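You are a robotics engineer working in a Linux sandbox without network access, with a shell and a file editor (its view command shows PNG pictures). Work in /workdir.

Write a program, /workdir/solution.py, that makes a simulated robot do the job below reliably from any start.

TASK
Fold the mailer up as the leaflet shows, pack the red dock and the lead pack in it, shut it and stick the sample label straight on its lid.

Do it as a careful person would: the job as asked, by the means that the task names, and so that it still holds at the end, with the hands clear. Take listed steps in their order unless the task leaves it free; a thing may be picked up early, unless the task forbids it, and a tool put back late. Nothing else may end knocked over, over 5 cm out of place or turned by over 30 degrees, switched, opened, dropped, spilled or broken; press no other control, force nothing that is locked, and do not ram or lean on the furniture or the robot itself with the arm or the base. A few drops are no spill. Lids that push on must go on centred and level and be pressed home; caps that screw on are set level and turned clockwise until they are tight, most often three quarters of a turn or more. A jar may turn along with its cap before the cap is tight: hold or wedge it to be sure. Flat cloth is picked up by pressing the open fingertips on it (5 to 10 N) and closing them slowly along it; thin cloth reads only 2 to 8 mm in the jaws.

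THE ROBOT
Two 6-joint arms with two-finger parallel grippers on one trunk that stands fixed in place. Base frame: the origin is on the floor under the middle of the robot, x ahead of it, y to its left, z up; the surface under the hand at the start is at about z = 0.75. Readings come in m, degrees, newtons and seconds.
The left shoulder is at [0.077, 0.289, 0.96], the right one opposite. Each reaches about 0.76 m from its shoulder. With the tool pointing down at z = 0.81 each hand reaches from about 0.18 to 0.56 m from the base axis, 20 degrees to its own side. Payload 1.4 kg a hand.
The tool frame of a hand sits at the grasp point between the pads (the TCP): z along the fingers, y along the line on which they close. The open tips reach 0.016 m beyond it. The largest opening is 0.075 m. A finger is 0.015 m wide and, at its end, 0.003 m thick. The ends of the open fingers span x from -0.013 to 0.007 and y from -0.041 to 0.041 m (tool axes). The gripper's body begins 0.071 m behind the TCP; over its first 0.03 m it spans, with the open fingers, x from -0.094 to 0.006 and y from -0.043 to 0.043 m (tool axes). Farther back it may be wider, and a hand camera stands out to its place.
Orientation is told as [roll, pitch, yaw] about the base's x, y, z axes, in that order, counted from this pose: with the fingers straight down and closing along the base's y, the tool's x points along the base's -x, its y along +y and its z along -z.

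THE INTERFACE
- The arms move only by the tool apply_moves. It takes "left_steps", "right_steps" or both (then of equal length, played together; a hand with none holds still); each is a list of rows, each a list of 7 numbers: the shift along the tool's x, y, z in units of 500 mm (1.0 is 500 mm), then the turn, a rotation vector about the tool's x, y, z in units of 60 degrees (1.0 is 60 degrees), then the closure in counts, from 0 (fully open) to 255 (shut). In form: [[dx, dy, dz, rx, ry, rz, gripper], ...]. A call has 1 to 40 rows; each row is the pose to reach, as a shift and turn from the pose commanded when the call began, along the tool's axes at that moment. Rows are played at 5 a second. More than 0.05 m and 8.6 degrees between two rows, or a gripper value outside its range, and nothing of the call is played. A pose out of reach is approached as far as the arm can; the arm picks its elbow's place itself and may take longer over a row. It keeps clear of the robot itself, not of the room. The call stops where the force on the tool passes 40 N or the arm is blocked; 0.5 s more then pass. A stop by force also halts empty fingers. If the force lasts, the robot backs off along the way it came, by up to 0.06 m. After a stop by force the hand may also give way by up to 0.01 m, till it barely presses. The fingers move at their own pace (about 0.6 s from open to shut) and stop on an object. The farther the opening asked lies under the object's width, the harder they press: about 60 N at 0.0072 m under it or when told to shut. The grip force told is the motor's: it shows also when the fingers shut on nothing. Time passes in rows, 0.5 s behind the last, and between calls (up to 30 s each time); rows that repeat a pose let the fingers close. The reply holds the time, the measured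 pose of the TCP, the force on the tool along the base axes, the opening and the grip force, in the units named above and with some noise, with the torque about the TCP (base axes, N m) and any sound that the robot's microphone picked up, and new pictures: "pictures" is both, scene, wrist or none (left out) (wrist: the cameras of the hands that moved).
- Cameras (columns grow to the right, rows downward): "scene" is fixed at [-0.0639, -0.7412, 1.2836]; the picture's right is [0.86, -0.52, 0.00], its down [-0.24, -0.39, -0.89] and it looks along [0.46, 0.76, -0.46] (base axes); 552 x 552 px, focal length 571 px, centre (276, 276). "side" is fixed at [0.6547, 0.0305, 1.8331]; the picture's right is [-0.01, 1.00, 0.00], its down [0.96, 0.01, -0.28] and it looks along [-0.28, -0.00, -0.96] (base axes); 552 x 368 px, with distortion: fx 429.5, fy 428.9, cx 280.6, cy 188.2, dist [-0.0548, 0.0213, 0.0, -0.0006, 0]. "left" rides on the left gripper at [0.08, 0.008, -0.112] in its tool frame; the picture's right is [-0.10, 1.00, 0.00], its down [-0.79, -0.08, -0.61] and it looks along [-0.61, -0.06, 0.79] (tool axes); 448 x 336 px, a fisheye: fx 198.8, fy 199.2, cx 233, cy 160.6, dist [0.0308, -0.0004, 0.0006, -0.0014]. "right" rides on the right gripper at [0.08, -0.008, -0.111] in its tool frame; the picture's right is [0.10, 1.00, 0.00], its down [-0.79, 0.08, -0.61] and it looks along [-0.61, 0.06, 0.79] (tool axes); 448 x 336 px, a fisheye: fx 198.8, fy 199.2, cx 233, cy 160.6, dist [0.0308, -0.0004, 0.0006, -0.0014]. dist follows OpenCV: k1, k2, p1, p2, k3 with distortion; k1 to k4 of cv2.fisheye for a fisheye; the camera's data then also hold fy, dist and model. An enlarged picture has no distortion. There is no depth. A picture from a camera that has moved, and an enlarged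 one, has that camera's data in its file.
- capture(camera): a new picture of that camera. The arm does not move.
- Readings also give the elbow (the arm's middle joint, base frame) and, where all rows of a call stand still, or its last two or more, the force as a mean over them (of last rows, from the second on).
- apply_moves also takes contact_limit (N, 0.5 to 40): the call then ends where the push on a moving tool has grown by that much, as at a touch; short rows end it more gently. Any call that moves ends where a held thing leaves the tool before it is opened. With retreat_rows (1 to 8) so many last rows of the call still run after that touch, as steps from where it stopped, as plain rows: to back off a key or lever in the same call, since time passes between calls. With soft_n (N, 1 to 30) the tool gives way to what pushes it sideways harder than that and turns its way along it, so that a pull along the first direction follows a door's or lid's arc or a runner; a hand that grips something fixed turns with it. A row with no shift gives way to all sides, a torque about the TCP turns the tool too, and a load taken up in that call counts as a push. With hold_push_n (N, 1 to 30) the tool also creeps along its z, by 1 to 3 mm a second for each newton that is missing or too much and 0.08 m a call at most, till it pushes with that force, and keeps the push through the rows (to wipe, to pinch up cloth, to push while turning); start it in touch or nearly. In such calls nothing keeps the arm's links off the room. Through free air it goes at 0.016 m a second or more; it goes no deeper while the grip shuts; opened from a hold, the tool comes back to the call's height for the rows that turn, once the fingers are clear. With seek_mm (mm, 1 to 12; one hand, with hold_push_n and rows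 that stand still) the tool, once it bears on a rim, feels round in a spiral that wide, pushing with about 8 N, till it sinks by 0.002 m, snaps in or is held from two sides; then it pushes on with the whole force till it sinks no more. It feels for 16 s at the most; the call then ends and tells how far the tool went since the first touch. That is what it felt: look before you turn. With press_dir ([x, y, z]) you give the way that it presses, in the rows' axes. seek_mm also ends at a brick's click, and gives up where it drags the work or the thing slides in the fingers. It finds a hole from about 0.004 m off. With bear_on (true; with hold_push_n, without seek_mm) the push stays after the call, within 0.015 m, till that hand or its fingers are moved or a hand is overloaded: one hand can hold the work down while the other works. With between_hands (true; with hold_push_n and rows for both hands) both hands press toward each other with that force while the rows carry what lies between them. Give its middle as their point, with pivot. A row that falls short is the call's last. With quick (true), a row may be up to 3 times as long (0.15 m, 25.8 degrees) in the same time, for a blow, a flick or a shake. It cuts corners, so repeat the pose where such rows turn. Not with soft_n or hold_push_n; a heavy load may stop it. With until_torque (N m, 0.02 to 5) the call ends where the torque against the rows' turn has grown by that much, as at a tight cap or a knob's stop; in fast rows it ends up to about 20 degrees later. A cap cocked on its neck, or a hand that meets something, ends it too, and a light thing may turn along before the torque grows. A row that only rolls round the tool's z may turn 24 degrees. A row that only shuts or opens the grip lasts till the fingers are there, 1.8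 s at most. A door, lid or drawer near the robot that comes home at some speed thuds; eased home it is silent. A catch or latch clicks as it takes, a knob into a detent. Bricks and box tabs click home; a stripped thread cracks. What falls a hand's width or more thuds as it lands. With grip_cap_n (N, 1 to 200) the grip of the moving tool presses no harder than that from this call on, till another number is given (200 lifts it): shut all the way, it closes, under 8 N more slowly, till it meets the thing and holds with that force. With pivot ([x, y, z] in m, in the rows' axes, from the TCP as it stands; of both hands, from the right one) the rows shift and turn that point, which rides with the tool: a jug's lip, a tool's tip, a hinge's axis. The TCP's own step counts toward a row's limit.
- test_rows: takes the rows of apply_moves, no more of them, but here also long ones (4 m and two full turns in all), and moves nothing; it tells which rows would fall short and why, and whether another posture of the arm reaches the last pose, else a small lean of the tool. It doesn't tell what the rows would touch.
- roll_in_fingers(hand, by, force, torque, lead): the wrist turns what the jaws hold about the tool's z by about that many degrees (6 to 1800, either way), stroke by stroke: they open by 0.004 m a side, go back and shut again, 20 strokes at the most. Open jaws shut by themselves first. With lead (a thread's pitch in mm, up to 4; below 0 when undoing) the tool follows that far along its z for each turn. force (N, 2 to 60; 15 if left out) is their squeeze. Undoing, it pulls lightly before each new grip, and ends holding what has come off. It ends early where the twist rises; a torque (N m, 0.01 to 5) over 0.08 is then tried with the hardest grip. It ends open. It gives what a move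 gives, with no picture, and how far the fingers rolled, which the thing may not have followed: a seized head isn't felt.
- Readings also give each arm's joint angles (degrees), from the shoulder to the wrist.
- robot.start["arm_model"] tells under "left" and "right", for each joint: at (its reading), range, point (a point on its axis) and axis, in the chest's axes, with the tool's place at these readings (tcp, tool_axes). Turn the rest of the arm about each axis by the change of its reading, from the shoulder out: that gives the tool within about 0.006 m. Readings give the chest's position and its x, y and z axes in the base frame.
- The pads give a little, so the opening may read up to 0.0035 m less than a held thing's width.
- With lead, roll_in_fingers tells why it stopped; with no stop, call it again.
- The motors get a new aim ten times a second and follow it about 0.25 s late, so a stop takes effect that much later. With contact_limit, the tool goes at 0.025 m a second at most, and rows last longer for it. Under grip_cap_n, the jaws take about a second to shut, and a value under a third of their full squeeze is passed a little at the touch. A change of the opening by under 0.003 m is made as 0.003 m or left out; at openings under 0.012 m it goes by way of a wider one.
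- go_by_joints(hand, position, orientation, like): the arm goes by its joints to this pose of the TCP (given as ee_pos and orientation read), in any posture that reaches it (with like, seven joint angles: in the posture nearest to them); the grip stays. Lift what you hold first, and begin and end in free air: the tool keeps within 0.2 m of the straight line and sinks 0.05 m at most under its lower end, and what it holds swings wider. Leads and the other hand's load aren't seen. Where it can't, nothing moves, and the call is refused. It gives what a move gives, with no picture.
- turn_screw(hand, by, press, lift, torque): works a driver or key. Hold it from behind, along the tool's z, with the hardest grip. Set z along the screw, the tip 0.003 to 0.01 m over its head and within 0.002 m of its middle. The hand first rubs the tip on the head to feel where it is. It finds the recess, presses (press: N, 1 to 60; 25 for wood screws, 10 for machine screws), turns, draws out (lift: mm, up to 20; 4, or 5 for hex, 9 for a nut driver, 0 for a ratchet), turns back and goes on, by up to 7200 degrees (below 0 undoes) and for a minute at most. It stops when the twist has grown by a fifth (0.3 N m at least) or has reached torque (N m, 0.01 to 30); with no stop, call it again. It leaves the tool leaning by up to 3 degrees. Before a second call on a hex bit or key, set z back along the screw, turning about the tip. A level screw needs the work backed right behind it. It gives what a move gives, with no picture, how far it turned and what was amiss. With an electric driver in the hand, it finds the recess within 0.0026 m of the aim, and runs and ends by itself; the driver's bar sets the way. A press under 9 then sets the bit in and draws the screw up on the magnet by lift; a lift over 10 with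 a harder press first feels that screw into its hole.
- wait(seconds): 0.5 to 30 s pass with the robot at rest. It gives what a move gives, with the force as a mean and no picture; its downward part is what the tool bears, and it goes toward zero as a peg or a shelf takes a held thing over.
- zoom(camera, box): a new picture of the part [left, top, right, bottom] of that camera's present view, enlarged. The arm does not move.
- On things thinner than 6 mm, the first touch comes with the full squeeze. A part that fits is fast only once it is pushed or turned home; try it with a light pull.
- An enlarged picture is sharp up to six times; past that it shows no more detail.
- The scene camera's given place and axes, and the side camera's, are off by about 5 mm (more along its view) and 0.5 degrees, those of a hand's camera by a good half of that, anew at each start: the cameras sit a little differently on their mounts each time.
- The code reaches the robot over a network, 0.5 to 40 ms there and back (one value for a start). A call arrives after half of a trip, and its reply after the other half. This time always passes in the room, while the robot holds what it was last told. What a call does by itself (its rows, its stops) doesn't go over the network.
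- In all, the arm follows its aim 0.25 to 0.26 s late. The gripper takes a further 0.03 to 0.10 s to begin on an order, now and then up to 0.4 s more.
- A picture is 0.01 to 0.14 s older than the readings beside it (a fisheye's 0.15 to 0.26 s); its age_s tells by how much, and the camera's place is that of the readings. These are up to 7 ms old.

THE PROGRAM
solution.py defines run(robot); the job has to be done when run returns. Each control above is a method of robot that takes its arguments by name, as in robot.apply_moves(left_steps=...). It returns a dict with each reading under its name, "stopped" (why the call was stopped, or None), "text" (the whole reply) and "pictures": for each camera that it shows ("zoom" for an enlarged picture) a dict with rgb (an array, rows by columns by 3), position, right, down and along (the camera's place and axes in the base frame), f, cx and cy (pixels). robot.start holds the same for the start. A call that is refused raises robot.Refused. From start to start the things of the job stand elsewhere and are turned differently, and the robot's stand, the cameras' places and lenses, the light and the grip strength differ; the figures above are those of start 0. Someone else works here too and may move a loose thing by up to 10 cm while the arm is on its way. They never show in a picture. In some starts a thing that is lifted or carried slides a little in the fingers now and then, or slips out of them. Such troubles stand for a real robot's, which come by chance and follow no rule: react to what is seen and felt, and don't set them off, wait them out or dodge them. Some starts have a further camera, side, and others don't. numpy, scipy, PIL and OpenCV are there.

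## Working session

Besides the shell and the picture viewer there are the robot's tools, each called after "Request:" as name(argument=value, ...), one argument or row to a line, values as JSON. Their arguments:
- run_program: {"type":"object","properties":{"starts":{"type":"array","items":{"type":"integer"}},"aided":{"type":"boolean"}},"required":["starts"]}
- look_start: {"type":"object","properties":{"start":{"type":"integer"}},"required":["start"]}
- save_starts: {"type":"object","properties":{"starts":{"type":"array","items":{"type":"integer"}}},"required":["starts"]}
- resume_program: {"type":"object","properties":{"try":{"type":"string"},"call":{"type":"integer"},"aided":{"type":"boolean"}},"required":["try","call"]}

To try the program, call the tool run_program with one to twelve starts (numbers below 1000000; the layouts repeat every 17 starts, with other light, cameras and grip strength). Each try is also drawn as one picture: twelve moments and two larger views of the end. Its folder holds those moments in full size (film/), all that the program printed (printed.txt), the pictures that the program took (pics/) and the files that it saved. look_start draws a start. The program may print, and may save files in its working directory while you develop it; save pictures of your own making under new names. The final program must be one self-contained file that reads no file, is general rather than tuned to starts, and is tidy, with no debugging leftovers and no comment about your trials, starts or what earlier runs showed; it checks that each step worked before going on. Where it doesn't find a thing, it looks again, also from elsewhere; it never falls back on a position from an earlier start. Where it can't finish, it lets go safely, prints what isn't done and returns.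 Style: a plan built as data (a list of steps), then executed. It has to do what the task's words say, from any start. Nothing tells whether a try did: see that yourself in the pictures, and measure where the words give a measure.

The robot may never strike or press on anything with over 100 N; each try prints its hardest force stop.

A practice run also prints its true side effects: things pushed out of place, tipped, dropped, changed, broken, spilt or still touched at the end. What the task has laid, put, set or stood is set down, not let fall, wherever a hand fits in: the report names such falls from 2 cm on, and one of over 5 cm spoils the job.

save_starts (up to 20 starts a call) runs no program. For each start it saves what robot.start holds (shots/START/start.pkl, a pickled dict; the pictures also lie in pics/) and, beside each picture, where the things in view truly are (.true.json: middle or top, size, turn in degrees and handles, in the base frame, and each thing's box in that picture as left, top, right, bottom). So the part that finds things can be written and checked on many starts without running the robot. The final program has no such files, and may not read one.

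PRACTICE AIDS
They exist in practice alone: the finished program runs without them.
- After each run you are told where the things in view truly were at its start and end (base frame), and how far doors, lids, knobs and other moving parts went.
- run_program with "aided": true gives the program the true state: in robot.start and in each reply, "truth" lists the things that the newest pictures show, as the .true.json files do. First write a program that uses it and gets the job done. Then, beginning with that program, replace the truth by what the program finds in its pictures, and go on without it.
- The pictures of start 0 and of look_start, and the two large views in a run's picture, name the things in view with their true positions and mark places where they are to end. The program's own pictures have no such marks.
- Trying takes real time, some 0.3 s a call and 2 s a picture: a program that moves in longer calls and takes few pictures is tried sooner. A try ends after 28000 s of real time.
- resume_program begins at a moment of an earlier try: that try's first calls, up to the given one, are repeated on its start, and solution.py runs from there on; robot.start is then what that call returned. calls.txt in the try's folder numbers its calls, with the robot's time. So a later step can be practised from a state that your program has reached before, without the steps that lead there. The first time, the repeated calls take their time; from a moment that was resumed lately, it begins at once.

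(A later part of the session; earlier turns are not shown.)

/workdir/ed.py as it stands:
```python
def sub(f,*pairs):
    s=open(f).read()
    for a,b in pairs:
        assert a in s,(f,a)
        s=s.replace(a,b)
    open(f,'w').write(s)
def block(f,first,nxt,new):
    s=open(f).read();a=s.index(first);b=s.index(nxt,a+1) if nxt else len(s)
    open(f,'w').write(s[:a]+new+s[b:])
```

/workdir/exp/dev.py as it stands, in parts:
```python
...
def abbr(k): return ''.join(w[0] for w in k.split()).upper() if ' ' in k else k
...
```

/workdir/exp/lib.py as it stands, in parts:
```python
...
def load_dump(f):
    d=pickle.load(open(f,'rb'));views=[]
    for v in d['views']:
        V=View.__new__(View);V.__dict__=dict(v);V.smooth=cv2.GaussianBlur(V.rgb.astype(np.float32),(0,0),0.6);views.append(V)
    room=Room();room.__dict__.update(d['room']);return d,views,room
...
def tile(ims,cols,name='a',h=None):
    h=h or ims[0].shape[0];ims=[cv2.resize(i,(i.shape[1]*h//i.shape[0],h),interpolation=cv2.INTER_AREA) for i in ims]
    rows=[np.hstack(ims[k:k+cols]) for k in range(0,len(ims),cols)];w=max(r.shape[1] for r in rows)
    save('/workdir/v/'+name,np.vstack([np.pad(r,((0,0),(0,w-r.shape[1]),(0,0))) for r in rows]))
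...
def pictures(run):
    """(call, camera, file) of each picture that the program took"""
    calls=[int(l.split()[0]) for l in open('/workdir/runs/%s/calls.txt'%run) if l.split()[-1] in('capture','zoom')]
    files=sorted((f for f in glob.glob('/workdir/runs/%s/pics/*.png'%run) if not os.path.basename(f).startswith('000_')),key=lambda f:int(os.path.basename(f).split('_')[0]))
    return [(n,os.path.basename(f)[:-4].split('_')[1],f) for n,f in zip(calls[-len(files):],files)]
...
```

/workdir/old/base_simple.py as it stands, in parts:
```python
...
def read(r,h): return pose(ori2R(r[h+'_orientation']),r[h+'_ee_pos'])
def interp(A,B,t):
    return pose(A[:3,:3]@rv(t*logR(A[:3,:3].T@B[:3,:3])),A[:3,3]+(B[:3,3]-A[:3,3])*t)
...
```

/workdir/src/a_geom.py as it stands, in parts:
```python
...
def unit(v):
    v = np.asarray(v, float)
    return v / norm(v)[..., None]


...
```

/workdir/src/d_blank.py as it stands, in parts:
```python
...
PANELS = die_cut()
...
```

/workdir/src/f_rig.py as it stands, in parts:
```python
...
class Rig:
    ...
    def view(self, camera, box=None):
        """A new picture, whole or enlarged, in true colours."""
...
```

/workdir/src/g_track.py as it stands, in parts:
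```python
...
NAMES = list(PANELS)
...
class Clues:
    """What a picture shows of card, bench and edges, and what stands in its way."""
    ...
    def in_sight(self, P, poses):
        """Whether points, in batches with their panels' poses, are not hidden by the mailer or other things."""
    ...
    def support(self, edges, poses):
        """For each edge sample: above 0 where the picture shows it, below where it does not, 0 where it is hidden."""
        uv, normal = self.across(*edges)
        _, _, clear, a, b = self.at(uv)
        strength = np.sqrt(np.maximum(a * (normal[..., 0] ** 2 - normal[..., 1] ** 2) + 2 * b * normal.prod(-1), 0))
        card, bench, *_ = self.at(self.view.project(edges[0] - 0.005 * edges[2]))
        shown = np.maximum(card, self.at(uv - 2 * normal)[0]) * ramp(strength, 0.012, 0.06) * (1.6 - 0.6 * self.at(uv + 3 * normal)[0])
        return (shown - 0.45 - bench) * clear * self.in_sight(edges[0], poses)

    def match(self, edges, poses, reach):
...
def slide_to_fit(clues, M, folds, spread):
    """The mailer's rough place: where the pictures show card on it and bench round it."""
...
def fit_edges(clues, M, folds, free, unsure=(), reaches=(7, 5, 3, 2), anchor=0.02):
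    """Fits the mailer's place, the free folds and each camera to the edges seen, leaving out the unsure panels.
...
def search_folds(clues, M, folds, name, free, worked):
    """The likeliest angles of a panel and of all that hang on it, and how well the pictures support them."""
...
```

View /workdir/v/a.png

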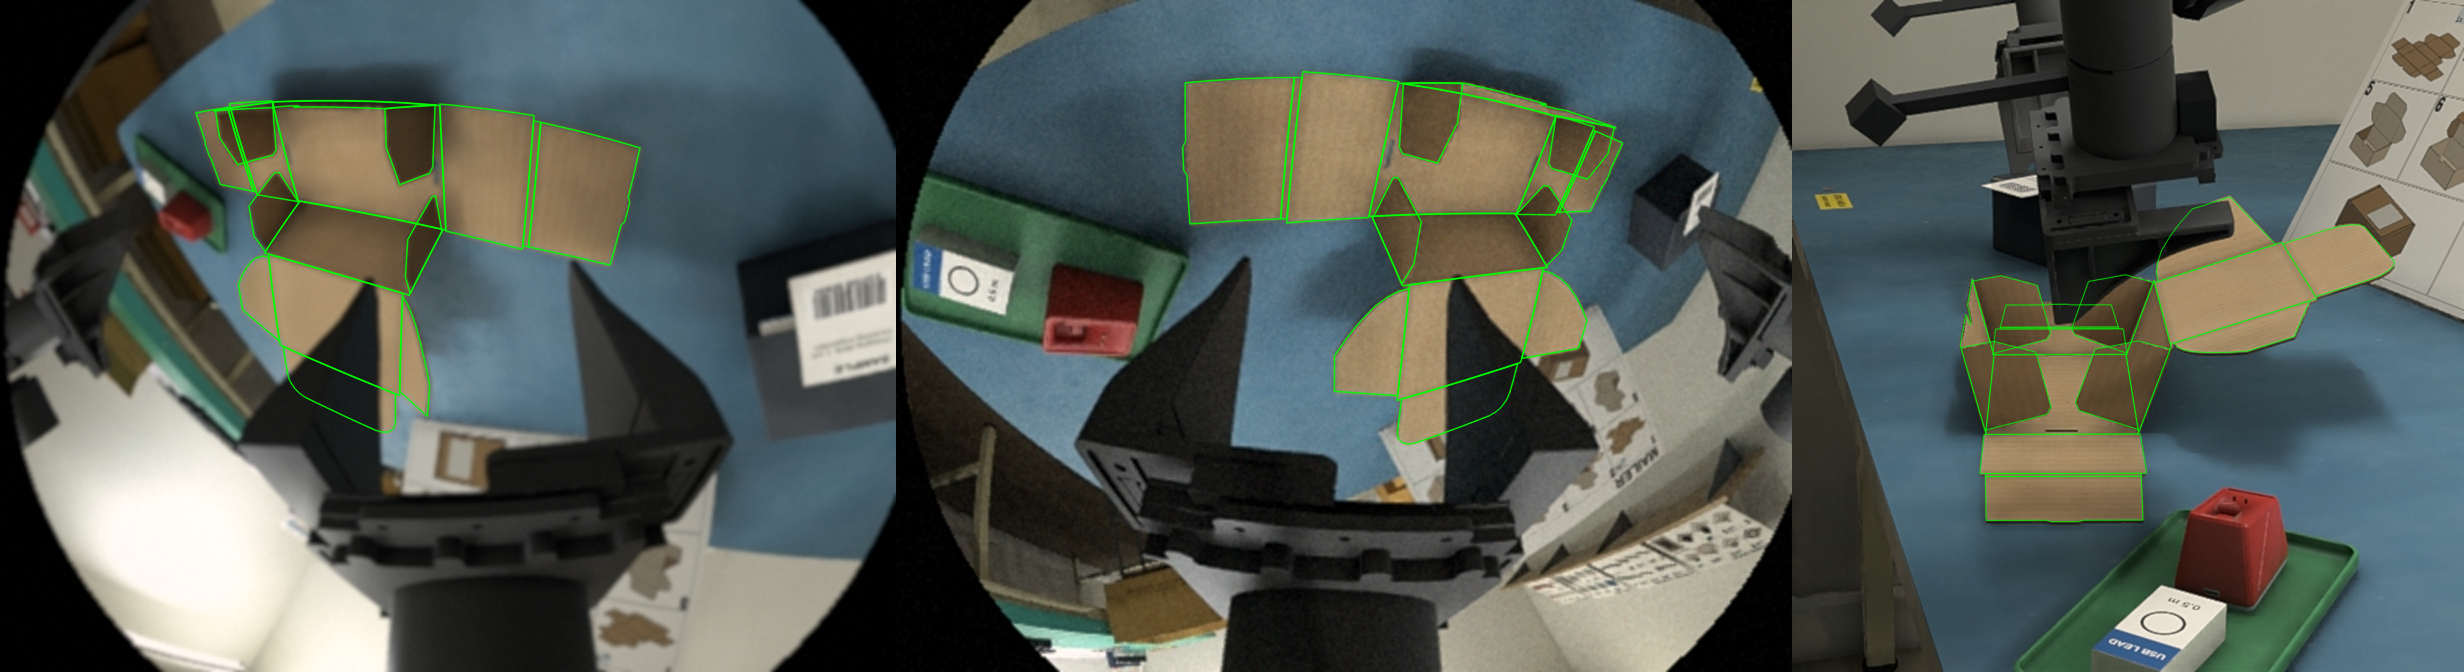

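```bash
cd /workdir; ls *.py *.sh; ls -t exp | head -40 | tr '\n' ' '; ls runs/120_start170 | head -20; ls runs/120_start*/*look* | wc -l; ls runs/117_start*/*look* | wc -l; ls runs/114_start*/*look* | wc -l; grep -l "readings(" exp/*.py *.py; cat exp/dev.py
```

```text
agains.py
dr.sh
dry.py
ears.py
ed.py
ends.py
film.py
final.py
kinks.py
last.sh
lids.py
mk.sh
mont.py
pic.py
pl.sh
rolls.py
solution.py
st.py
sum.sh
unused.py
r213b.py r213.py c2.py c1.py t_wb.py t_blk.py dev.py t_col.py dp.py t_lab16.py lay.py k1.py p70.py df.py dw.py t_leaf.py t_pk2.py t_pk.py d16.py u0.py t_feas.py t_tr.py t_place.py t_tray.py m3.py t_lab2.py n2.py t_side.py t_map.py t_stop.py s3.py s2.py s1.py peek.py q1.py k5.py t_close.py n1.py t_fin.py t_peel2.py auto.pkl
bench.pkl
calls.txt
close_515.pkl
close_535.pkl
close_538.pkl
close_554.pkl
close_557.pkl
close_577.pkl
close_623.pkl
close_626.pkl
close_656.pkl
close_674.pkl
film
film.png
log.txt
look_057.pkl
look_075.pkl
look_090.pkl
look_101.pkl
425
481
463
exp/r213b.py
exp/t_track.py
solution.py
import pickle, os
np.set_printoptions(precision=3, suppress=True, linewidth=170)
def wrap(degrees, period=360): return (degrees + period / 2) % period - period / 2
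def save(name,img): cv2.imwrite(name+'.png',np.ascontiguousarray(img[...,::-1]))
def fzoom(rig,cn,p,rad,name=None):
    V=rig.fixed[cn]
    u,v=V.project(p);k=V.f[0]*rad/np.linalg.norm(p-V.T[:3,3]);a=V.size[0]/V.size[1]
    r=rig.call('zoom',camera=cn,box=[int(max(0,u-k*a)),int(max(0,v-k)),int(min(V.size[0],u+k*a)),int(min(V.size[1],v+k))])
    if name: save(name,r['pictures']['zoom']['rgb'])
    return r
SHORT={'front wall':'front','back wall':'back','lid':'lid','tuck flap':'tuck'}
for _s in SIDE:
    SHORT.update({_s+' front ear':'front ear '+_s,_s+' back ear':'back ear '+_s,_s+' lid wing':'wing '+_s,_s+' outer wall':'outer '+_s,_s+' wall top':'top '+_s,_s+' inner wall':'inner '+_s})
def tfolds(r):
    return {SHORT.get(t['name'][7:],t['name']):t['now'] for t in r.get('truth',[]) if 'now' in t and t['name'].startswith('mailer')}
def tM(r):
    for t in r.get('truth',[]):
        if t['name']=='mailer': return t['centre'],t['yaw']+90,t['tilt']
def abbr(k): return ''.join(w[0] for w in k.split()).upper() if ' ' in k else k
def tstr(r): return ' '.join('%s=%.0f'%(abbr(k),v) for k,v in sorted(tfolds(r).items()) if abs(v)>0.7)+' M=%s'%(tM(r),)
SEEN={};LASTM=[None];FRESH=[{}]
class Counted:
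    def __init__(s,robot,n=0): s.robot=robot;s.n=n;s.last='';s.start=robot.start;s.Refused=robot.Refused
    def __getattr__(s,k):
        f=getattr(s.robot,k)
        def g(**kw):
            s.n+=1;s.last=k;r=f(**kw);SEEN.update(tfolds(r));FRESH[0]={**({} if k=='apply_moves' else FRESH[0]),**tfolds(r)};LASTM[0]=true_M(r) if true_M(r) is not None else LASTM[0]
            return r
        return g
def slim(room):
    if room.bench is None: return room.__dict__
    if not os.path.exists('bench.pkl'): pickle.dump((room.bench,room.open),open('bench.pkl','wb'))
    return dict(room.__dict__,bench='file',open='file')
def state_of(rig,extra={}):
    rest={k:v for k,v in rig.__dict__.items() if k not in('robot','reply','arms','left','right','room','fixed','votes')}
    fixed={k:{n:x for n,x in v.__dict__.items() if n not in('rgb','smooth')} for k,v in getattr(rig,'fixed',{}).items()}
    return pickle.dumps((rig.robot.n,{h:dict(a.__dict__,load=a.load and (a.load[0],tuple(a.load[1]) if a.load[0]=='label' else a.load[1])) for h,a in rig.arms.items()},fixed,extra,slim(rig.room),rest))
AUTO={};_call=Rig.call
def _logged(rig,name,**kw):
    r=_call(rig,name,**kw)
    if 'left_ee_pos' in r: AUTO[rig.robot.n]=state_of(rig)
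    return r
Rig.call=_logged
def checkpoint(rig,name,**extra):
    rig.flush()
    if rig.robot.last not in('apply_moves','wait'): rig.wait(0.5)
    open('ck_%s.pkl'%name,'wb').write(state_of(rig,extra))
    log('CK',name,'call',rig.robot.n)
def load_state(path):
    if '@' in path: d,n=path.split('@');return pickle.loads(pickle.load(open('/workdir/runs/%s/auto.pkl'%d,'rb'))[int(n)])
    return pickle.load(open('/workdir/runs/'+path,'rb'))
def restore(robot,path):
    if ',' in path: path=min(path.split(','),key=lambda p:sum(norm(a['told'][:3,3]-robot.start[h+'_ee_pos']) for h,a in load_state(p)[1].items()))
    n,arms,fixed,extra,room,rest=load_state(path)
    if isinstance(room['bench'],str): room['bench'],room['open']=pickle.load(open('/workdir/runs/%s/bench.pkl'%re.split('[@/]',path)[0],'rb'))
    rig=Rig(Counted(robot,n));rig.room.__dict__.update(room);rig.__dict__.update(rest)
    rig.room.packed=set(rig.room.packed);rig.room.placed=rig.room.placed if isinstance(rig.room.placed,set) else set()
    for h in arms: rig.arms[h].__dict__.update(arms[h])
    for a in rig.arms.values():
        if a.load and a.load[0]=='label': a.load=('label',Grasp(*(*a.load[1],0)[:3]))
    if rig.room.open is None and rig.room.bench is not None:
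        r=rig.room;grid = BENCH_CORNER + BENCH_CELL * np.stack(np.meshgrid(np.arange(120), np.arange(200), [0], indexing='ij'), -1)[:, :, 0]
        r.open=depth_within((r.bench>0)|(np.max([r.free_bench(t*grid) for t in np.linspace(.3,1,15)],0)<.012))
        w=np.zeros(r.bench.shape,np.uint8);cv2.fillConvexPoly(w, cv2.convexHull(np.argwhere((r.bench>0).T)), 1)
        r.middle=min(grid[depth_within(w) > 0.08, :2], key=lambda spot: norm(spot - [0.375, 0]))
    if 'unseen' in room and 'keep_off' not in room: rig.room.keep_off['unseen']=room['unseen']
    if os.path.exists(f:='/workdir/runs/%s/leaflet.pkl'%path.split('@')[0]): rig.room.keep_off['leaflet']=pickle.load(open(f,'rb'))
    rig.fixed={}
    for k,d in fixed.items(): v=View.__new__(View);v.__dict__=d;rig.fixed[k]=v
    return rig,extra
def true_M(r):
    T={t['name']:t for t in r.get('truth',[])}
    if 'mailer' not in T: return None
    c=T['mailer']['centre'];yaws=[T['mailer']['yaw']+90]
    for n,o in(('front wall',90),('back wall',-90),('left outer wall',0),('right outer wall',180)):
        if 'mailer '+n in T: a=T['mailer '+n]['axis'];yaws.append(yaws[0]+wrap(np.degrees(np.arctan2(a[1],a[0]))-o-yaws[0]))
    return flat_pose(c[0],c[1],np.mean(yaws))
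def true_look(rig,expect={}):
    """aided stand-in for the cameras"""
    rig.flush();r=rig.reply if SEEN else rig.call('capture',camera='scene')
    if not r.get('truth'): rig.room.folds.update(expect);return
    f=SEEN;M=LASTM[0]
    rig.room.folds.update({**{k:0 for k in PANELS if k!="floor"},**rig.room.folds,**f})
    if M is not None:
        if not hasattr(rig,'tfix'): rig.tfix=inv(M)@rig.room.M;rig.tworld=rig.room.M@inv(M)
        rig.room.M=rig.tworld@M
    log('== @%d t%.0f'%(rig.robot.n,rig.reply['t']),' '.join('%s=%.0f'%(abbr(k),v) for k,v in sorted(rig.room.folds.items()) if abs(v)>1.5),'M',(rig.room.M[:2,3]*1e3).round(),round(float(yaw_of(rig.room.M)),1))
def hand_pose(p,fingers,camera):
    z=unit(fingers);x=unit(np.asarray(camera,float)-z*(z@np.asarray(camera,float)))
    return pose(np.array([x,np.cross(z,x),z]).T,mm(*p))
def at(T,p): return pose(T[:3,:3],mm(*p))
def rel(M,a): return ((inv(M)@a.pose)[:3,3]*1e3).round(1)
WATCH=[]
def layout(i):
    import json,glob
    return {t['name']:t for f in glob.glob('/workdir/shots/%d/pics/*.true.json'%i) for t in json.load(open(f))['things']}
def true_things(rig):
    if "feeder" in rig.room.things: return
    """dev: obstacles of a start from the saved truth"""
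    L=[layout(i) for i in range(17)]
    T=min(L,key=lambda T:norm(rig.room.M[:2,3]-T['mailer']['centre'][:2])+0.002*abs(yaw_of(rig.room.M)-T['mailer']['yaw']-90) if 'mailer' in T else 9)
    for n,m in(('red dock','dock'),('lead pack','pack'),('sample tray','tray'),('sample label','label')):
        if n in T: t=T[n];rig.room.things[m]=block(getattr(rig,'tworld',np.eye(4))@flat_pose(*t['centre'][:2],t['yaw']),*t['size'][:2],0,t['foot_top_z'][1]-TABLE_Z)
    t=T['sample label'];y=wrap(t['yaw']+90-yaw_of(rig.room.M),180)+yaw_of(rig.room.M)
    rig.room.things['feeder']=block(getattr(rig,'tworld',np.eye(4))@flat_pose(*t['centre'][:2],y)@shift(mm(40,0,0)),0.115,0.105,0,0.075)
def home(rig):
    for a in rig.arms.values():
        if gap(a.goal,home_pose(a))[0]>0.01: rig.travel(a,home_pose(a))
def ang(rig,*names): f=SEEN;return '/'.join('%.0f'%f.get(n,-99) for n in names)
def why(st,room,others=None):
    """dev: tightness per key and kind"""
    arm=st.arm;log('why',arm.hand,st.x.round(1))
    for n,(k,T,push) in enumerate(zip(st.keys,st.poses(st.x[None]),st.pushes)):
        q=ik(arm.hand,T);b=arm_balls(arm.hand,q,k['opening']);led=q-arm.offset+give(arm.hand,q,push)
        tc=st.touching if st.meets<=n<len(st.keys)-1 else ();c=room.crowding(b,k['folds'],tc,st.reach)[0];w=''
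        if c>0.4:
            bb=np.repeat(b,len(RADII),0);bb[~np.eye(len(RADII),dtype=bool)]=[0.4,0,2];cc=room.crowding(bb,k['folds'],tc,st.reach);j=cc.argmax();w='ball%d@%s'%(j,(apply(inv(room.M),b[0,j])*1e3).round())
        s=max(strain(q-arm.offset)[0],strain(led)[0]);o=others.crowding(b)[0] if others else 0
        if max(c,s,o)>0.4: log('  key',n,'room %.1f %s strain %.1f %s other %.1f'%(c,w,s,np.degrees(q[0]).round() if s>0.4 else '',o))
def log(*a):
    with open('log.txt','a') as f: print(*a,file=f)
def _one_thread():
    import ctypes
    cv2.setNumThreads(1)
        for f in('scipy_openblas_set_num_threads64_','scipy_openblas_set_num_threads','openblas_set_num_threads64_','openblas_set_num_threads'):
            if hasattr(ctypes.CDLL(l),f): getattr(ctypes.CDLL(l),f)(1)
_one_thread()
def run(robot):
    import traceback
    try: main(robot)
    except Exception: log(''.join(l for l in traceback.format_exc().splitlines(True) if not l.strip().startswith(('~','^')))[-500:])
    pickle.dump(AUTO,open('auto.pkl','wb'))
STEP=['']
def dump(rig,name,clues,**more):
    pickle.dump(dict(views=[dict(c.view.__dict__,smooth=None) for c in clues],balls=np.concatenate([arm_balls(a.hand,ik(a.hand,a.pose),a.width) for a in rig.arms.values()]),room=rig.room.__dict__,seen=dict(SEEN),fresh=set(FRESH[0]),trueM=LASTM[0],step=STEP[0],**more),open('%s_%03d.pkl'%(name,rig.robot.n),'wb'))
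def report(rig,sure=0,n=0):
    rig.wait(0.5);F=rig.room.folds;assert rig.reply['t']<TMAX[0]
    log('== @%d t%.0f q%.2f/%d'%(rig.robot.n,rig.reply['t'],sure,n),' '.join('%s=%.0f'%(abbr(k),v)+('(%.0f%s)'%(SEEN[k],'' if k in FRESH[0] else '?') if abs(SEEN.get(k,v)-v)>2.5 else '') for k,v in sorted(F.items()) if abs(v)>1.5 or abs(SEEN.get(k,0))>2.5),'M',*(rig.room.M[:2,3]*1e3).round().astype(int),round(float(yaw_of(rig.room.M))))
FILM=[];FILMED=[''];TMAX=[1e9]
def snap(rig,name=None):
    for cam in FILM*any(w in STEP[0] for w in FILMED):
        if cam in rig.fixed: fzoom(rig,cam,apply(rig.room.M,mm(40,0,70)),0.16,'f%03d_%s'%(rig.robot.n,cam))
        elif cam in SIDE: save('f%03d_%s'%(rig.robot.n,cam),rig.call('capture',camera=cam)['pictures'][cam]['rgb'])
```

```bash
cd /workdir && cat exp/t_track.py; du -sh runs; df -h . | tail -1
```

```text
exec(open('/workdir/exp/lib.py').read())
def one(f,draw=False):
    d,views,room=load_dump(f);t=time.time()
    clues=[Clues(V,d['balls'],room.things.values(),*([(0.002,0.15)] if not V.fisheye else [])) for V in views]
    res=[]
    for r in readings(room,clues):
        res.append(r);M,folds,q=max(res,key=lambda r:r[2])
        if q>0.5-0.025*len(res): break
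    t=time.time()-t
    bad=[n for n in NAMES[1:] if abs(folds[n]-d['seen'].get(n,0))>(4 if n in d.get('fresh',NAMES) else 15)]
    if bad or len(res)>1 or draw: print(f[14:-4].replace('start','').replace('/look',''),d['step'][:14],'q%.2f/%d t%.1f'%(q,len(res),t),(M[:2,3]*1e3).round(),round(float(yaw_of(M)),1),' '.join('%s=%.0f(%.0f%s)'%(abbr(n),folds[n],d['seen'].get(n,0),'' if n in d.get('fresh',NAMES) else '?') for n in bad),flush=True)
    return [overlay(V,M,folds) for V in views] if draw else []
if __name__=='__main__':
    fs=[f for a in sys.argv[2:] for f in sorted(glob.glob('/workdir/runs/'+a+'*.pkl'))]
    ims=sum([one(f,int(sys.argv[1])) for f in fs],[]);print(len(fs))
    if ims: tile(ims,3,h=400)
19G	runs
/dev/vda        252G   21G   61G  26% /
```

```bash
cd /workdir && cat > /tmp/e.py <<'E'
from ed import *
sub('src/g_track.py',('''        """For each edge sample: above 0 where the picture shows it, below where it does not, 0 where it is hidden."""
''','''        """For each edge sample: above 0 where the picture shows it, below where it does not, 0 where it is hidden.

        Two edges of a panel that is seen edge-on share one line of the picture."""
'''),
('''        return (shown - 0.45 - bench) * clear * self.in_sight(edges[0], poses)
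''','''        support = (shown - 0.45 - bench) * clear * self.in_sight(edges[0], poses)
        facing = abs((unit(edges[0] - self.view.T[:3, 3]) * np.cross(edges[1], edges[2])).sum(-1))
        return np.minimum(support, support * np.interp(facing, [0.08, 0.2], [0.5, 1]))
'''))
E
PYTHONPATH=. python3 /tmp/e.py; python3 exp/r213b.py | tail -27 | cut -c1-150
cat > exp/t_sup.py <<'E'
exec(open('/workdir/exp/lib.py').read())
new=Clues.support
ns=dict(globals());exec(open('/workdir/old/src_125/g_track.py').read(),ns);old=ns['Clues'].support
fs=sorted(glob.glob('/workdir/runs/120_start*/look_*.pkl'))+sorted(glob.glob('/workdir/runs/117_start*/look_*.pkl'))
k=int(sys.argv[1])
for i,f in enumerate(fs[k::2]):
    d,views,room=load_dump(f)
    clues=[Clues(V,d['balls'],room.things.values(),*([(0.002,0.15)] if not V.fisheye else [])) for V in views]
    locked = [name for name in NAMES if name.split()[-1] in room.clicked and 'wing' not in name or room.clicked and name in ('front', 'back')]
    loose = [name for name in NAMES[1:] if name not in locked]
    worked = [name for name in loose if name in room.worked or 'ear' in name and PANELS[name][0] in room.worked and abs(room.folds[name]) < 45]
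    free = [name for name in loose if name in worked or abs(room.folds[name]) > 2]
    folds={**room.folds, **dict.fromkeys(locked, 90.0)}
    M = slide_to_fit(clues, room.M, folds, 1.5)
    M, _, _ = fit_edges(clues, M, folds, [], worked)
    R=[]
    for fn in (old,new):
        Clues.support=fn
        F=search_folds(clues, M, folds, 'floor', [name for name in free if not name.startswith('top')], worked)[1]
        R.append(F)
    if max(abs(R[0][n]-R[1][n]) for n in NAMES[1:])>3.1:
        R=[fit_edges(copy.deepcopy(clues), M, F, free, reaches=(4, 3, 2, 2)) for F in R]
        diff=[n for n in NAMES[1:] if abs(R[0][1][n]-R[1][1][n])>3]
        if diff: print(f[14:-4].replace('start','').replace('/look',''),d['step'][:18],'q %.2f %.2f'%(R[0][2],R[1][2]),' '.join('%s %.0f>%.0f(%.0f%s)'%(abbr(n),R[0][1][n],R[1][1][n],d['seen'].get(n,0),'' if n in d.get('fresh',NAMES) else '?') for n in diff),flush=True)
    if i%100==0: print('#',i,flush=True)
print('done')
E
(python3 exp/t_sup.py 0 > /tmp/sup0.txt 2>&1 &) ; (python3 exp/t_sup.py 1 > /tmp/sup1.txt 2>&1 &)
grep -h -i "not in the hand\|left the tool" runs/1[01]*/log.txt runs/12*/log.txt runs/*/printed.txt 2>/dev/null | sort | uniq -c | sort -rn | head; grep -l "not in the hand" runs/*/log.txt runs/*/printed.txt
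```

```text
249 0.74 {'front': 76, 'back': 71, 'front ear left': 89, 'back ear left': 86, 'front ear right': 92, 'back ear right': 91}
249 0.75 {'front': 76, 'back': 71, 'front ear left': 88, 'back ear left': 85, 'front ear right': 92, 'back ear right': 92}
249 0.6 {'front': 76, 'back': 69, 'front ear left': 85, 'back ear left': 88, 'front ear right': 8, 'back ear right': 97}
265 0.75 {'front': 76, 'back': 71, 'front ear left': 88, 'back ear left': 86, 'front ear right': 92, 'back ear right': 91}
265 0.75 {'front': 76, 'back': 71, 'front ear left': 87, 'back ear left': 85, 'front ear right': 93, 'back ear right': 91}
265 0.61 {'front': 76, 'back': 70, 'front ear left': 84, 'back ear left': 89, 'front ear right': 8, 'back ear right': 98}
281 0.75 {'front': 76, 'back': 71, 'front ear left': 89, 'back ear left': 86, 'front ear right': 92, 'back ear right': 91}
281 0.75 {'front': 76, 'back': 71, 'front ear left': 88, 'back ear left': 85, 'front ear right': 93, 'back ear right': 92}
281 0.74 {'front': 76, 'back': 71, 'front ear left': 86, 'back ear left': 84, 'front ear right': 92, 'back ear right': 94}
297 0.75 {'front': 76, 'back': 71, 'front ear left': 88, 'back ear left': 86, 'front ear right': 92, 'back ear right': 91}
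297 0.75 {'front': 76, 'back': 71, 'front ear left': 88, 'back ear left': 85, 'front ear right': 92, 'back ear right': 91}
297 0.64 {'front': 76, 'back': 70, 'front ear left': 85, 'back ear left': 89, 'front ear right': 8, 'back ear right': 94}
313 0.75 {'front': 76, 'back': 71, 'front ear left': 88, 'back ear left': 85, 'front ear right': 92, 'back ear right': 91}
313 0.75 {'front': 76, 'back': 71, 'front ear left': 88, 'back ear left': 85, 'front ear right': 92, 'back ear right': 92}
313 0.55 {'front': 76, 'back': 71, 'front ear left': 80, 'back ear left': 80, 'front ear right': 8, 'back ear right': 102}
329 0.74 {'front': 76, 'back': 71, 'front ear left': 88, 'back ear left': 85, 'front ear right': 92, 'back ear right': 91}
329 0.74 {'front': 76, 'back': 71, 'front ear left': 88, 'back ear left': 85, 'front ear right': 92, 'back ear right': 91}
329 0.65 {'front': 76, 'back': 71, 'front ear left': 85, 'back ear left': 89, 'front ear right': 8, 'back ear right': 95}
346 0.73 {'front': 76, 'back': 71, 'front ear left': 88, 'back ear left': 85, 'front ear right': 92, 'back ear right': 91}
346 0.74 {'front': 76, 'back': 71, 'front ear left': 88, 'back ear left': 85, 'front ear right': 93, 'back ear right': 91}
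346 0.6 {'front': 76, 'back': 70, 'front ear left': 84, 'back ear left': 101, 'front ear right': 8, 'back ear right': 98}
363 0.73 {'front': 76, 'back': 71, 'front ear left': 88, 'back ear left': 85, 'front ear right': 92, 'back ear right': 91}
363 0.74 {'front': 76, 'back': 71, 'front ear left': 88, 'back ear left': 85, 'front ear right': 93, 'back ear right': 91}
363 0.61 {'front': 76, 'back': 70, 'front ear left': 84, 'back ear left': 89, 'front ear right': 8, 'back ear right': 97}
379 0.74 {'front': 76, 'back': 71, 'front ear left': 88, 'back ear left': 86, 'front ear right': 92, 'back ear right': 91}
379 0.73 {'front': 76, 'back': 71, 'front ear left': 88, 'back ear left': 85, 'front ear right': 94, 'back ear right': 91}
379 0.55 {'front': 76, 'back': 70, 'front ear left': 82, 'back ear left': 87, 'front ear right': 8, 'back ear right': 100}
      5 While trying to pack the dock: the dock is not in the hand.
      3 While trying to pack the pack: the pack is not in the hand.
      3 TROUBLE the pack is not in the hand
      3 TROUBLE the dock is not in the hand
      1 <run_path>.Trouble: a move fell short: stopped in row 6 (left hand): the held thing left the tool; the commanded pose is now the measured one
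      1 <run_path>.Trouble: a move fell short: stopped in row 2 (left hand): the held thing left the tool; the commanded pose is now the measured one
      1    ! 923 stopped in row 8 (left hand): the held thing left the tool; the commanded pose is now the measured one
      1    ! 793 stopped in row 4 (left hand): the held thing left the tool; the commanded pose is now the measured one
      1    ! 785 stopped in row 3 (left hand): the held thing left the tool; the commanded pose is now the measured one
      1    ! 763 stopped in row 3 (left hand): the held thing left the tool; the commanded pose is now the measured one
runs/106_start137/log.txt
runs/110_start142/log.txt
runs/114_start156/log.txt
runs/114_start159/log.txt
runs/117_start152/log.txt
runs/117_start181/log.txt
runs/106_start137/printed.txt
runs/110_start142/printed.txt
runs/114_start156/printed.txt
runs/114_start159/printed.txt
runs/117_start152/printed.txt
runs/117_start181/printed.txt
runs/125_start204/printed.txt
runs/125_start215/printed.txt
```

```bash
cd /workdir && for r in 106_start137 110_start142 114_start156 114_start159 117_start152 117_start181; do echo "--- $r"; grep -B3 -A5 "not in the hand" runs/$r/log.txt | cut -c1-110; done; cat src/e_room.py | grep -v '# DEV'; python3 - <<'E'
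import json,glob
for t in json.load(open(glob.glob('/workdir/shots/3/pics/*scene.true.json')[0]))['things']:
    if t['name'] in('red dock','lead pack','mailer inside'): print(t)
E
```

```text
--- 106_start137
   close [ 0.3 -1.2] -0.1
   ! 518 stopped in row 8 (right hand): the held thing left the tool; the commanded pose is now the measured o
   load 25.2 0.1
TROUBLE the pack is not in the hand
== @525 t895 q0.78/1 back=90 BEL=90 BER=90 front=90 FEL=90 FER=90 IL=90 IR=90 lid=-60 OL=90 OR=90 TL=90 TR=90 
   find pack 3.8
   find dock 2.9
## pack the pack
   find dock 1.1
--- 110_start142
   close [-13.3   1.3] -0.5
   ! 632 stopped in row 8 (left hand): the held thing left the tool; the commanded pose is now the measured on
   load 26.9 0.2
TROUBLE the pack is not in the hand
== @639 t1144 q0.80/1 back=90 BEL=90 BER=90 front=90 FEL=90 FER=90 IL=90 IR=90 lid=-61 OL=90 OR=90 TL=90 TR=90
   find pack 0.6
   inside pack [ 17.2 -24. ] -178.8
   find dock 1.6
## pack the dock
--- 114_start156
   close [-2.3  0.2] -1.1
   ! 620 stopped in row 8 (right hand): the held thing left the tool; the commanded pose is now the measured o
   load 30.2 0.0
TROUBLE the dock is not in the hand
== @627 t1092 q0.85/1 back=90 BEL=90 BER=90 front=90 FEL=90 FER=90 IL=90 IR=90(87) lid=-58 OL=90 OR=90 TL=90 T
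   find pack 2.5
   inside pack [  7.8 -21.6] 1.2
   find dock 2.2
## pack the dock
--- 114_start159
   close [-1.7  2.6] 0.6
   ! 602 stopped in row 7 (left hand): the held thing left the tool; the commanded pose is now the measured on
   load 30.4 0.1
TROUBLE the dock is not in the hand
== @609 t1046 q0.80/1 back=90 BEL=90 BER=90 front=90 FEL=90 FER=90 IL=90 IR=90 lid=-59 OL=90 OR=90 TL=90 TR=90
   find pack 0.7
   inside pack [  9.  -21.2] -179.3
   find dock 1.6
## pack the dock
--- 117_start152
   close [-2.8 -2. ] -0.1
   ! 923 stopped in row 8 (left hand): the held thing left the tool; the commanded pose is now the measured on
   load 27.4 0.1
TROUBLE the pack is not in the hand
== @930 t1613 q0.82/1 back=90 BEL=90 BER=90 front=90 FEL=90 FER=90 IL=90 IR=90 lid=-60 OL=90 OR=90 TL=90 TR=90
   find pack 3.8
   find dock 3.8
## pack the pack
   find dock 1.9
--- 117_start181
   find dock -0.1
   close [-5.9 -1. ] -0.7
   load 30.1 0.1
TROUBLE the dock is not in the hand
== @677 t1176 q0.81/3 back=90 BEL=90 BER=90 front=90 FEL=90 FER=90 IL=90 IR=90 lid=-49 OL=90 OR=90 TL=90 TR=90
   find pack 1.1
   inside pack [  6.4 -23.1] 179.2
   find dock 3.8
## pack the dock
# ---------------------------------------------------------------- room for the arms
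def slab(outline, low, high):
    """The bounding planes of a convex outline that is thick from low to high."""
    corners = cv2.convexHull(np.float32(outline)[:, :2] * 1000)
    corners = cv2.approxPolyDP(corners, 1.5, True)[:, 0] / 1000
    sides = np.insert(ConvexHull(corners).equations, 2, 0, 1)
    return np.r_[np.resize(sides, (8, 4)), [[0, 0, 1, -high], [0, 0, -1, low]]]


def block(T, length, width, low, high):
    return slab(np.array([[1, 1], [1, -1], [-1, -1], [-1, 1]]) * [length / 2, width / 2], low, high) @ inv(T)


PANEL_SLABS = np.array([slab(outline, 0, CARD) for _, _, _, outline in PANELS.values()])
BODY = {'trunk': block(shift(0.055 * EX), 0.2, 0.81, 0.0, 0.925),
        **{hand + ' shoulder': block(shift([0.06, 0.3 * s, 0]), 0.11, 0.1, 0.9, 1.03) for hand, s in SIDE.items()}}
BENCH_CORNER, BENCH_CELL = np.array([0.0, -0.8, TABLE_Z]), 0.008
WANTED = np.clip(0.15 * FROM_TIP, 0.002, 0.015)


def slab_distances(slabs, points):
    d = np.float32(slabs.swapaxes(0, 1).reshape(-1, 4)) @ np.float32(np.insert(points.reshape(-1, 3), 3, 1, 1).T)
    d = d.reshape(10, len(slabs), *points.shape[:-1])
    side, face = d[:8].max(0), d[8:].max(0)
    return np.hypot(np.maximum(side, 0), np.maximum(face, 0)) + np.minimum(np.maximum(side, face), 0)


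class Room:
    """The mailer as it was last seen, and what else stands on the bench."""

    def __init__(self):
        self.M, self.folds, self.worked, self.tried, self.righted = None, {}, {}, Counter(), Counter()
        self.places, self.things, self.keep_off = {}, {}, dict(BODY)
        self.bench = self.open = self.middle = None
        self.clicked, self.packed, self.carried, self.wing_arm = set(), set(), 0, None
        self.placed, self.label, self.pressed = set(), None, False

    def free_bench(self, points, or_air=False):
        return map_coordinates(self.open if or_air else self.bench, np.moveaxis((points - BENCH_CORNER) / BENCH_CELL, -1, 0)[:2], order=1, mode='nearest')

    def distances(self, points, folds=None, moves=None):
        """The names of all that stands about, and how far each is from the points. moves shifts the mailer, for each row of points anew."""
        names, slabs = ['bench', *self.keep_off, *self.things], []
        d = [points[None, ..., 2] - TABLE_Z - CARD, slab_distances(np.array([*self.keep_off.values(), *self.things.values()]), points)]
        if self.M is not None:
            for k, (name, T) in enumerate(panel_poses(self.M, {**self.folds, **(folds or {})}).items()):
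                if T[2, 2] < 0.999 or abs(T[2, 3] - TABLE_Z) > 0.002:
                    names.append(name)
                    slabs.append(PANEL_SLABS[k] @ inv(T))
        if slabs:
            d.append(slab_distances(np.array(slabs), points if moves is None else apply(inv(moves), points)))
        return names, np.concatenate(d)

    def crowding(self, balls, folds=None, touching=(), reach=0.03, moves=None):
        """For each arm in a batch: 0 with room to spare, 1 where it touches something, more where it cuts into it.

        The last bit of the fingers may touch what is named in touching."""
        names, d = self.distances(balls[:, :-4], folds, moves)
        d = d - RADII[:-4]
        for k, name in enumerate(names):
            if name in touching:
                d[k][:, FROM_TIP[:-4] < (0.015 if name == 'bench' else reach)] = 1
        return np.maximum(1 - d.min(0) / WANTED[:-4], 0).max(1)


class Sweep:
    """The space that an arm takes up, as a grid of distances."""
    CELL, FAR = 0.008, 0.075

    def __init__(self, balls):
        balls = np.c_[balls.reshape(-1, 3), np.resize(RADII, balls.size // 3)]
        balls = balls[np.unique(np.round(balls / [0.004, 0.004, 0.004, 0.001]), axis=0, return_index=True)[1]]
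        self.corner = balls[:, :3].min(0) - 0.135
        self.grid = np.full(np.ceil((balls[:, :3].max(0) + 0.135 - self.corner) / self.CELL).astype(int), self.FAR, np.float32)
        for *centre, radius in balls:
            at, n = (centre - self.corner) / self.CELL, (radius + self.FAR) / self.CELL
            window = tuple(slice(int(c - n) + 1, int(c + n) + 1) for c in at)
            x, y, z = (np.float32((np.arange(w.start, w.stop) - c) * self.CELL) ** 2 for w, c in zip(window, at))
            np.minimum(self.grid[window], np.sqrt(x[:, None, None] + y[:, None] + z) - np.float32(radius), out=self.grid[window])

    def crowding(self, balls):
        d = map_coordinates(self.grid, np.moveaxis((balls - self.corner) / self.CELL, -1, 0), order=1, cval=self.FAR)
        return np.maximum(1 - ((d - RADII).min(-1) - 0.006) / 0.02, 0)


def near_trunk(balls):
    """0 for a hand that is well clear of the trunk, 1 where the robot would refuse the command."""
    hand = slice(len(RADII) - sum(map(len, LINKS.values())))
    return np.maximum(1.6 - (slab_distances(BODY['trunk'][None], balls[:, hand])[0] - RADII[hand]).min(1) / 0.018, 0)


def strain(q):
    """0 for joints well inside their range, 1 at a stop."""
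    return np.maximum(1 - joint_margin(q) / 12, 0)


{'name': 'red dock', 'centre': [0.487, -0.235, 0.778], 'size': [0.044, 0.066, 0.048], 'yaw': 164.0, 'tilt': 0, 'foot_top_z': [0.754, 0.802], 'box': [239, 381, 290, 446]}
{'name': 'mailer inside', 'top': [0.389, 0.05, 0.752], 'size': [0.122, 0.076], 'yaw': -93.0}
{'name': 'lead pack', 'centre': [0.457, -0.323, 0.764], 'size': [0.036, 0.07, 0.02], 'yaw': 158.0, 'tilt': 0, 'foot_top_z': [0.754, 0.774], 'box': [206, 443, 266, 513]}
```

```bash
cd /workdir && for r in 106_start137 110_start142 114_start156 114_start159 117_start152 117_start181; do echo "--- $r"; grep -A40 "not in the hand" runs/$r/printed.txt | cut -c1-150; done; cat > /tmp/p.py <<'E'
exec(open('/workdir/exp/lib.py').read())
ims=[]
for run,n0 in (('106_start137',525),('110_start142',632),('114_start156',627),('114_start159',609),('117_start152',930),('117_start181',660),('125_start215',0)):
    P=pictures(run)
    Z=[(n,f) for i,(n,c,f) in enumerate(P) if c=='zoom' and P[i-1][0]==n-1 and P[i-2][0]!=n-2 and n>max(n0,100)]
    for n,f in (Z[:5] if n0 else Z[2:7]):
        im=cv2.resize(cv2.imread(f)[...,::-1],(320,240));cv2.putText(im,run[-3:]+'@%d'%n,(5,20),0,0.6,(255,255,0),1);ims.append(im)
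    ims+=[np.zeros((240,320,3),np.uint8)]*(-len(ims)%5)
tile(ims,5)
E
rm -f v/a.png; python3 /tmp/p.py; cat /tmp/sup?.txt
```

```text
--- 106_start137
While trying to pack the pack: the pack is not in the hand.
--- 110_start142
While trying to pack the pack: the pack is not in the hand.
While trying to pack the pack: no hand gets at the pack.
--- 114_start156
While trying to pack the dock: the dock is not in the hand.
--- 114_start159
While trying to pack the dock: the dock is not in the hand.
--- 117_start152
While trying to pack the pack: the pack is not in the hand.
--- 117_start181
While trying to pack the dock: the dock is not in the hand.
# 0
120_186_158 lift a wing q 0.62 0.64 FEL 3>-4(-7)
120_188_268 fold in the right  q 0.78 0.81 FER 0>92(92)
# 0
# 100
```

View /workdir/v/a.png

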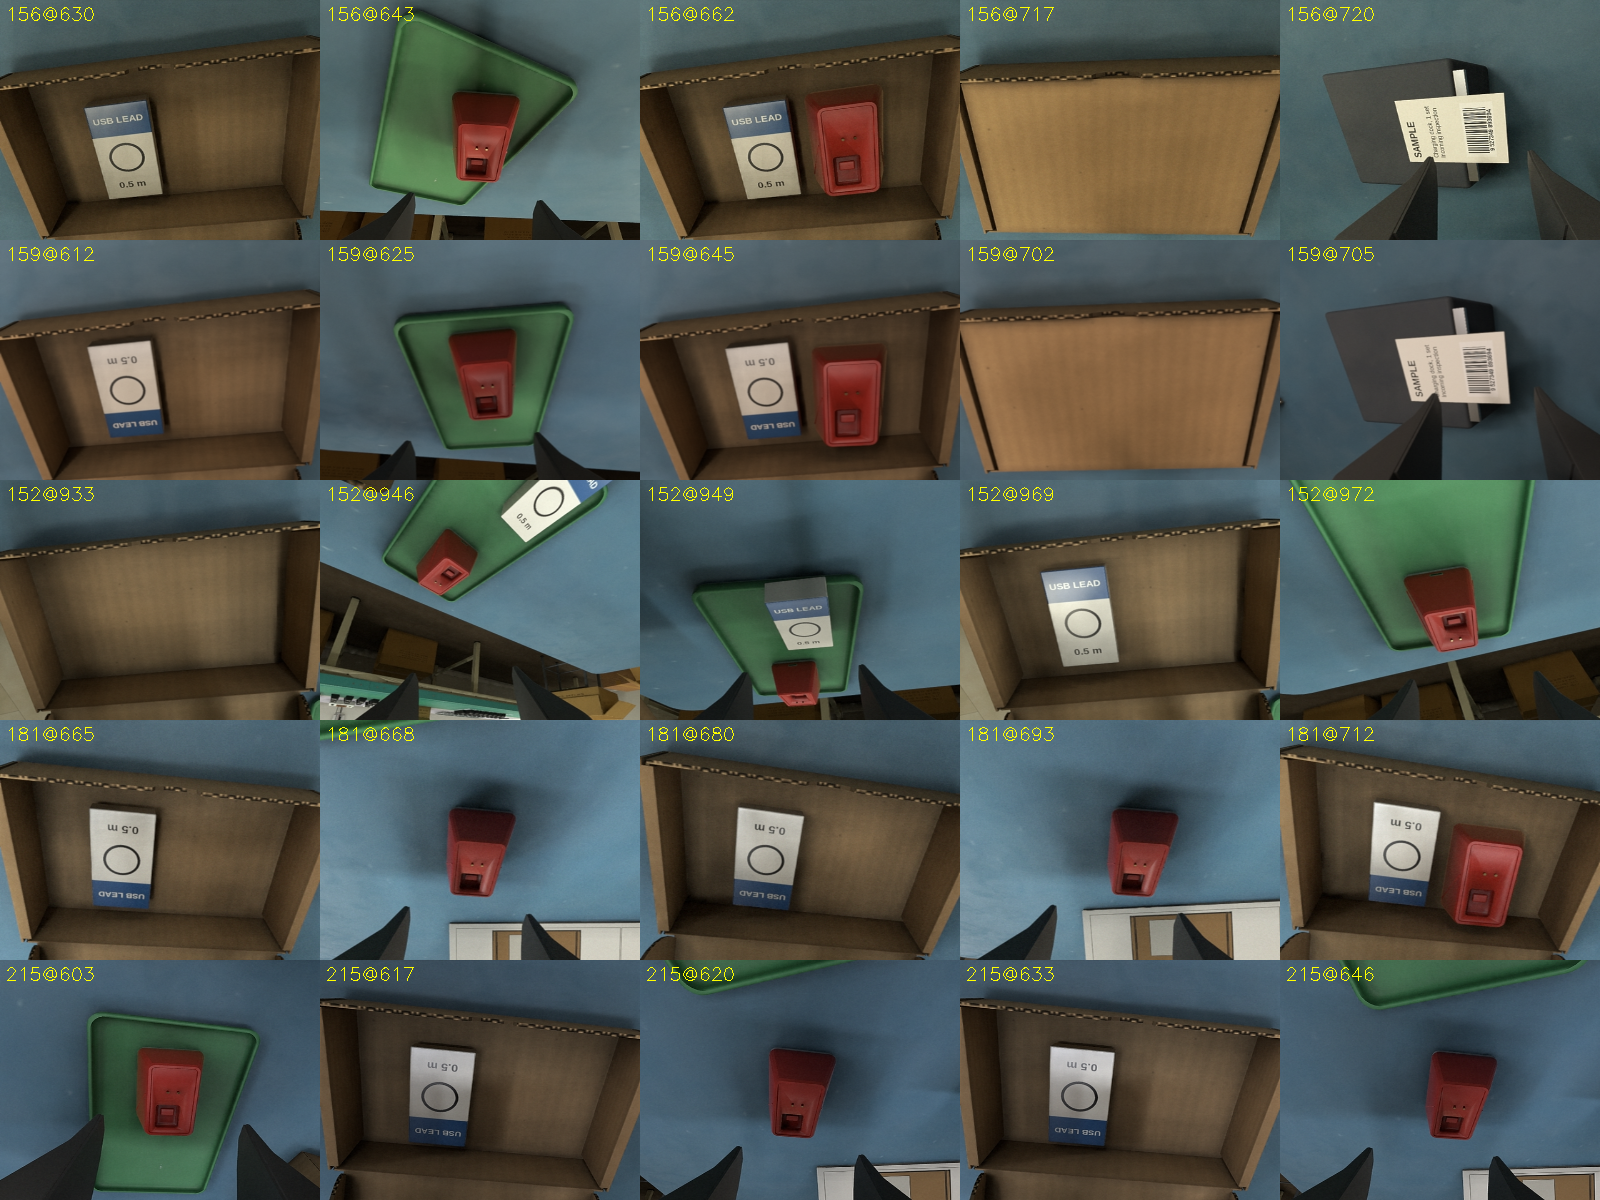

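```bash
cd /workdir && grep -n "DEV" src/k_pack.py; for r in runs/117_start* runs/120_start*; do echo -n "$r: "; awk '/## pack the dock/{f=1;printf " | "} /## (crease|place|stand)/{f=0} f&&/load/{printf "%s/%s ",$2,$3}' $r/log.txt; echo; done; grep -n "FINGER =" -A3 src/b_kin.py; sed -n 618,632p runs/125_start215/calls.txt | tr '\n' ';'; sed -n 666,678p runs/117_start181/calls.txt | tr '\n' ';'
```

```text
30:    log('   plan', arm.hand, lean, round(stroke.tight, 2), stroke.x.round(1))  # DEV
46:    log('   load', round(arm.width * 1e3, 1), rig.reply[arm.hand + '_gripper_force'])  # DEV
87:    log('   plan', arm.hand, round(stroke.tight, 2), stroke.x.round(1))  # DEV
120:            log('   inside', name, ((inv(room.M) @ T)[:2, 3] * 1e3).round(1), yaw_of(inv(room.M) @ T).round(1))  # DEV
runs/117_start152:  | 38.5/22.1 37.7/22.1 
runs/117_start169:  | 38.4/23.1 38.4/23.1 
runs/117_start170: 
runs/117_start172:  | 40.5/22.6 40.5/22.6 
runs/117_start175:  | 38.4/25.3 38.4/26.0 
runs/117_start177:  | 39.6/22.7 39.6/22.8 
runs/117_start178:  | 40.6/24.8 40.6/25.3 
runs/117_start180:  | 38.7/22.5 38.7/22.1 
runs/117_start181:  | 40.0/21.5 40.0/21.9  | 30.1/0.1  | 37.1/21.8 33.3/26.6 
runs/117_start184:  | 40.8/24.3 40.8/24.5 
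runs/117_start185: 
runs/117_start187:  | 39.1/23.0 39.1/22.8  | 37.0/23.7 37.0/23.4 
runs/120_start170:  | 39.6/23.1 39.6/22.7  | 37.8/20.3 37.8/20.5 
runs/120_start185:  | 38.8/21.5 38.8/21.8 
runs/120_start186:  | 38.0/22.9 38.0/22.9 
runs/120_start188:  | 40.7/21.7 40.7/22.1 
runs/120_start190:  | 39.2/24.3 39.2/24.2 
runs/120_start191:  | 40.3/23.4 40.3/23.8 
runs/120_start193:  | 40.8/25.1 40.8/24.0 
runs/120_start195: 
runs/120_start196:  | 40.0/26.0 40.0/24.9 
runs/120_start197:  | 38.6/22.2 38.6/21.7 
runs/120_start199:  | 39.2/22.4 39.2/22.7 
runs/120_start200:  | 40.8/21.2 40.8/21.2 
90:FINGER = np.concatenate([beads((3, 1.3, -3), (2, 3, -28), (2.5, 4.5), 4), beads((-3, 1.3, -3), (-13, 3, -28), (2.5, 4.5), 4),
91-                         beads((-1, 5, -42), (-5, 10, -66), (7, 12), 3), beads((-23, 5, -42), (-62, 10, -68), (7, 12), 4),
92-                         beads((-82, 11, -83), (-8, 11, -83), 14, 4)])
93-HAND = np.concatenate([beads((-45, 0, -150), (-45, 0, -125), 34, 2), beads((84, 0, -135), (84, 0, -135), 21, 1),
618 1082.8 s apply_moves;619 1082.8 s capture;620 1082.9 s zoom;621 1085.2 s apply_moves;622 1085.9 s apply_moves;623 1088.6 s apply_moves;624 1091.0 s apply_moves;625 1092.2 s apply_moves;626 1093.9 s apply_moves;627 1096.2 s apply_moves;628 1096.2 s capture;629 1096.3 s capture;630 1096.4 s zoom;631 1099.0 s apply_moves;632 1099.0 s capture;666 1162.7 s apply_moves;667 1162.8 s capture;668 1162.8 s zoom;669 1165.1 s apply_moves;670 1167.7 s apply_moves;671 1169.8 s apply_moves;672 1171.6 s apply_moves;673 1174.1 s apply_moves;674 1174.2 s capture;675 1174.2 s capture;676 1174.3 s zoom;677 1176.4 s wait;678 1179.0 s apply_moves;
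```

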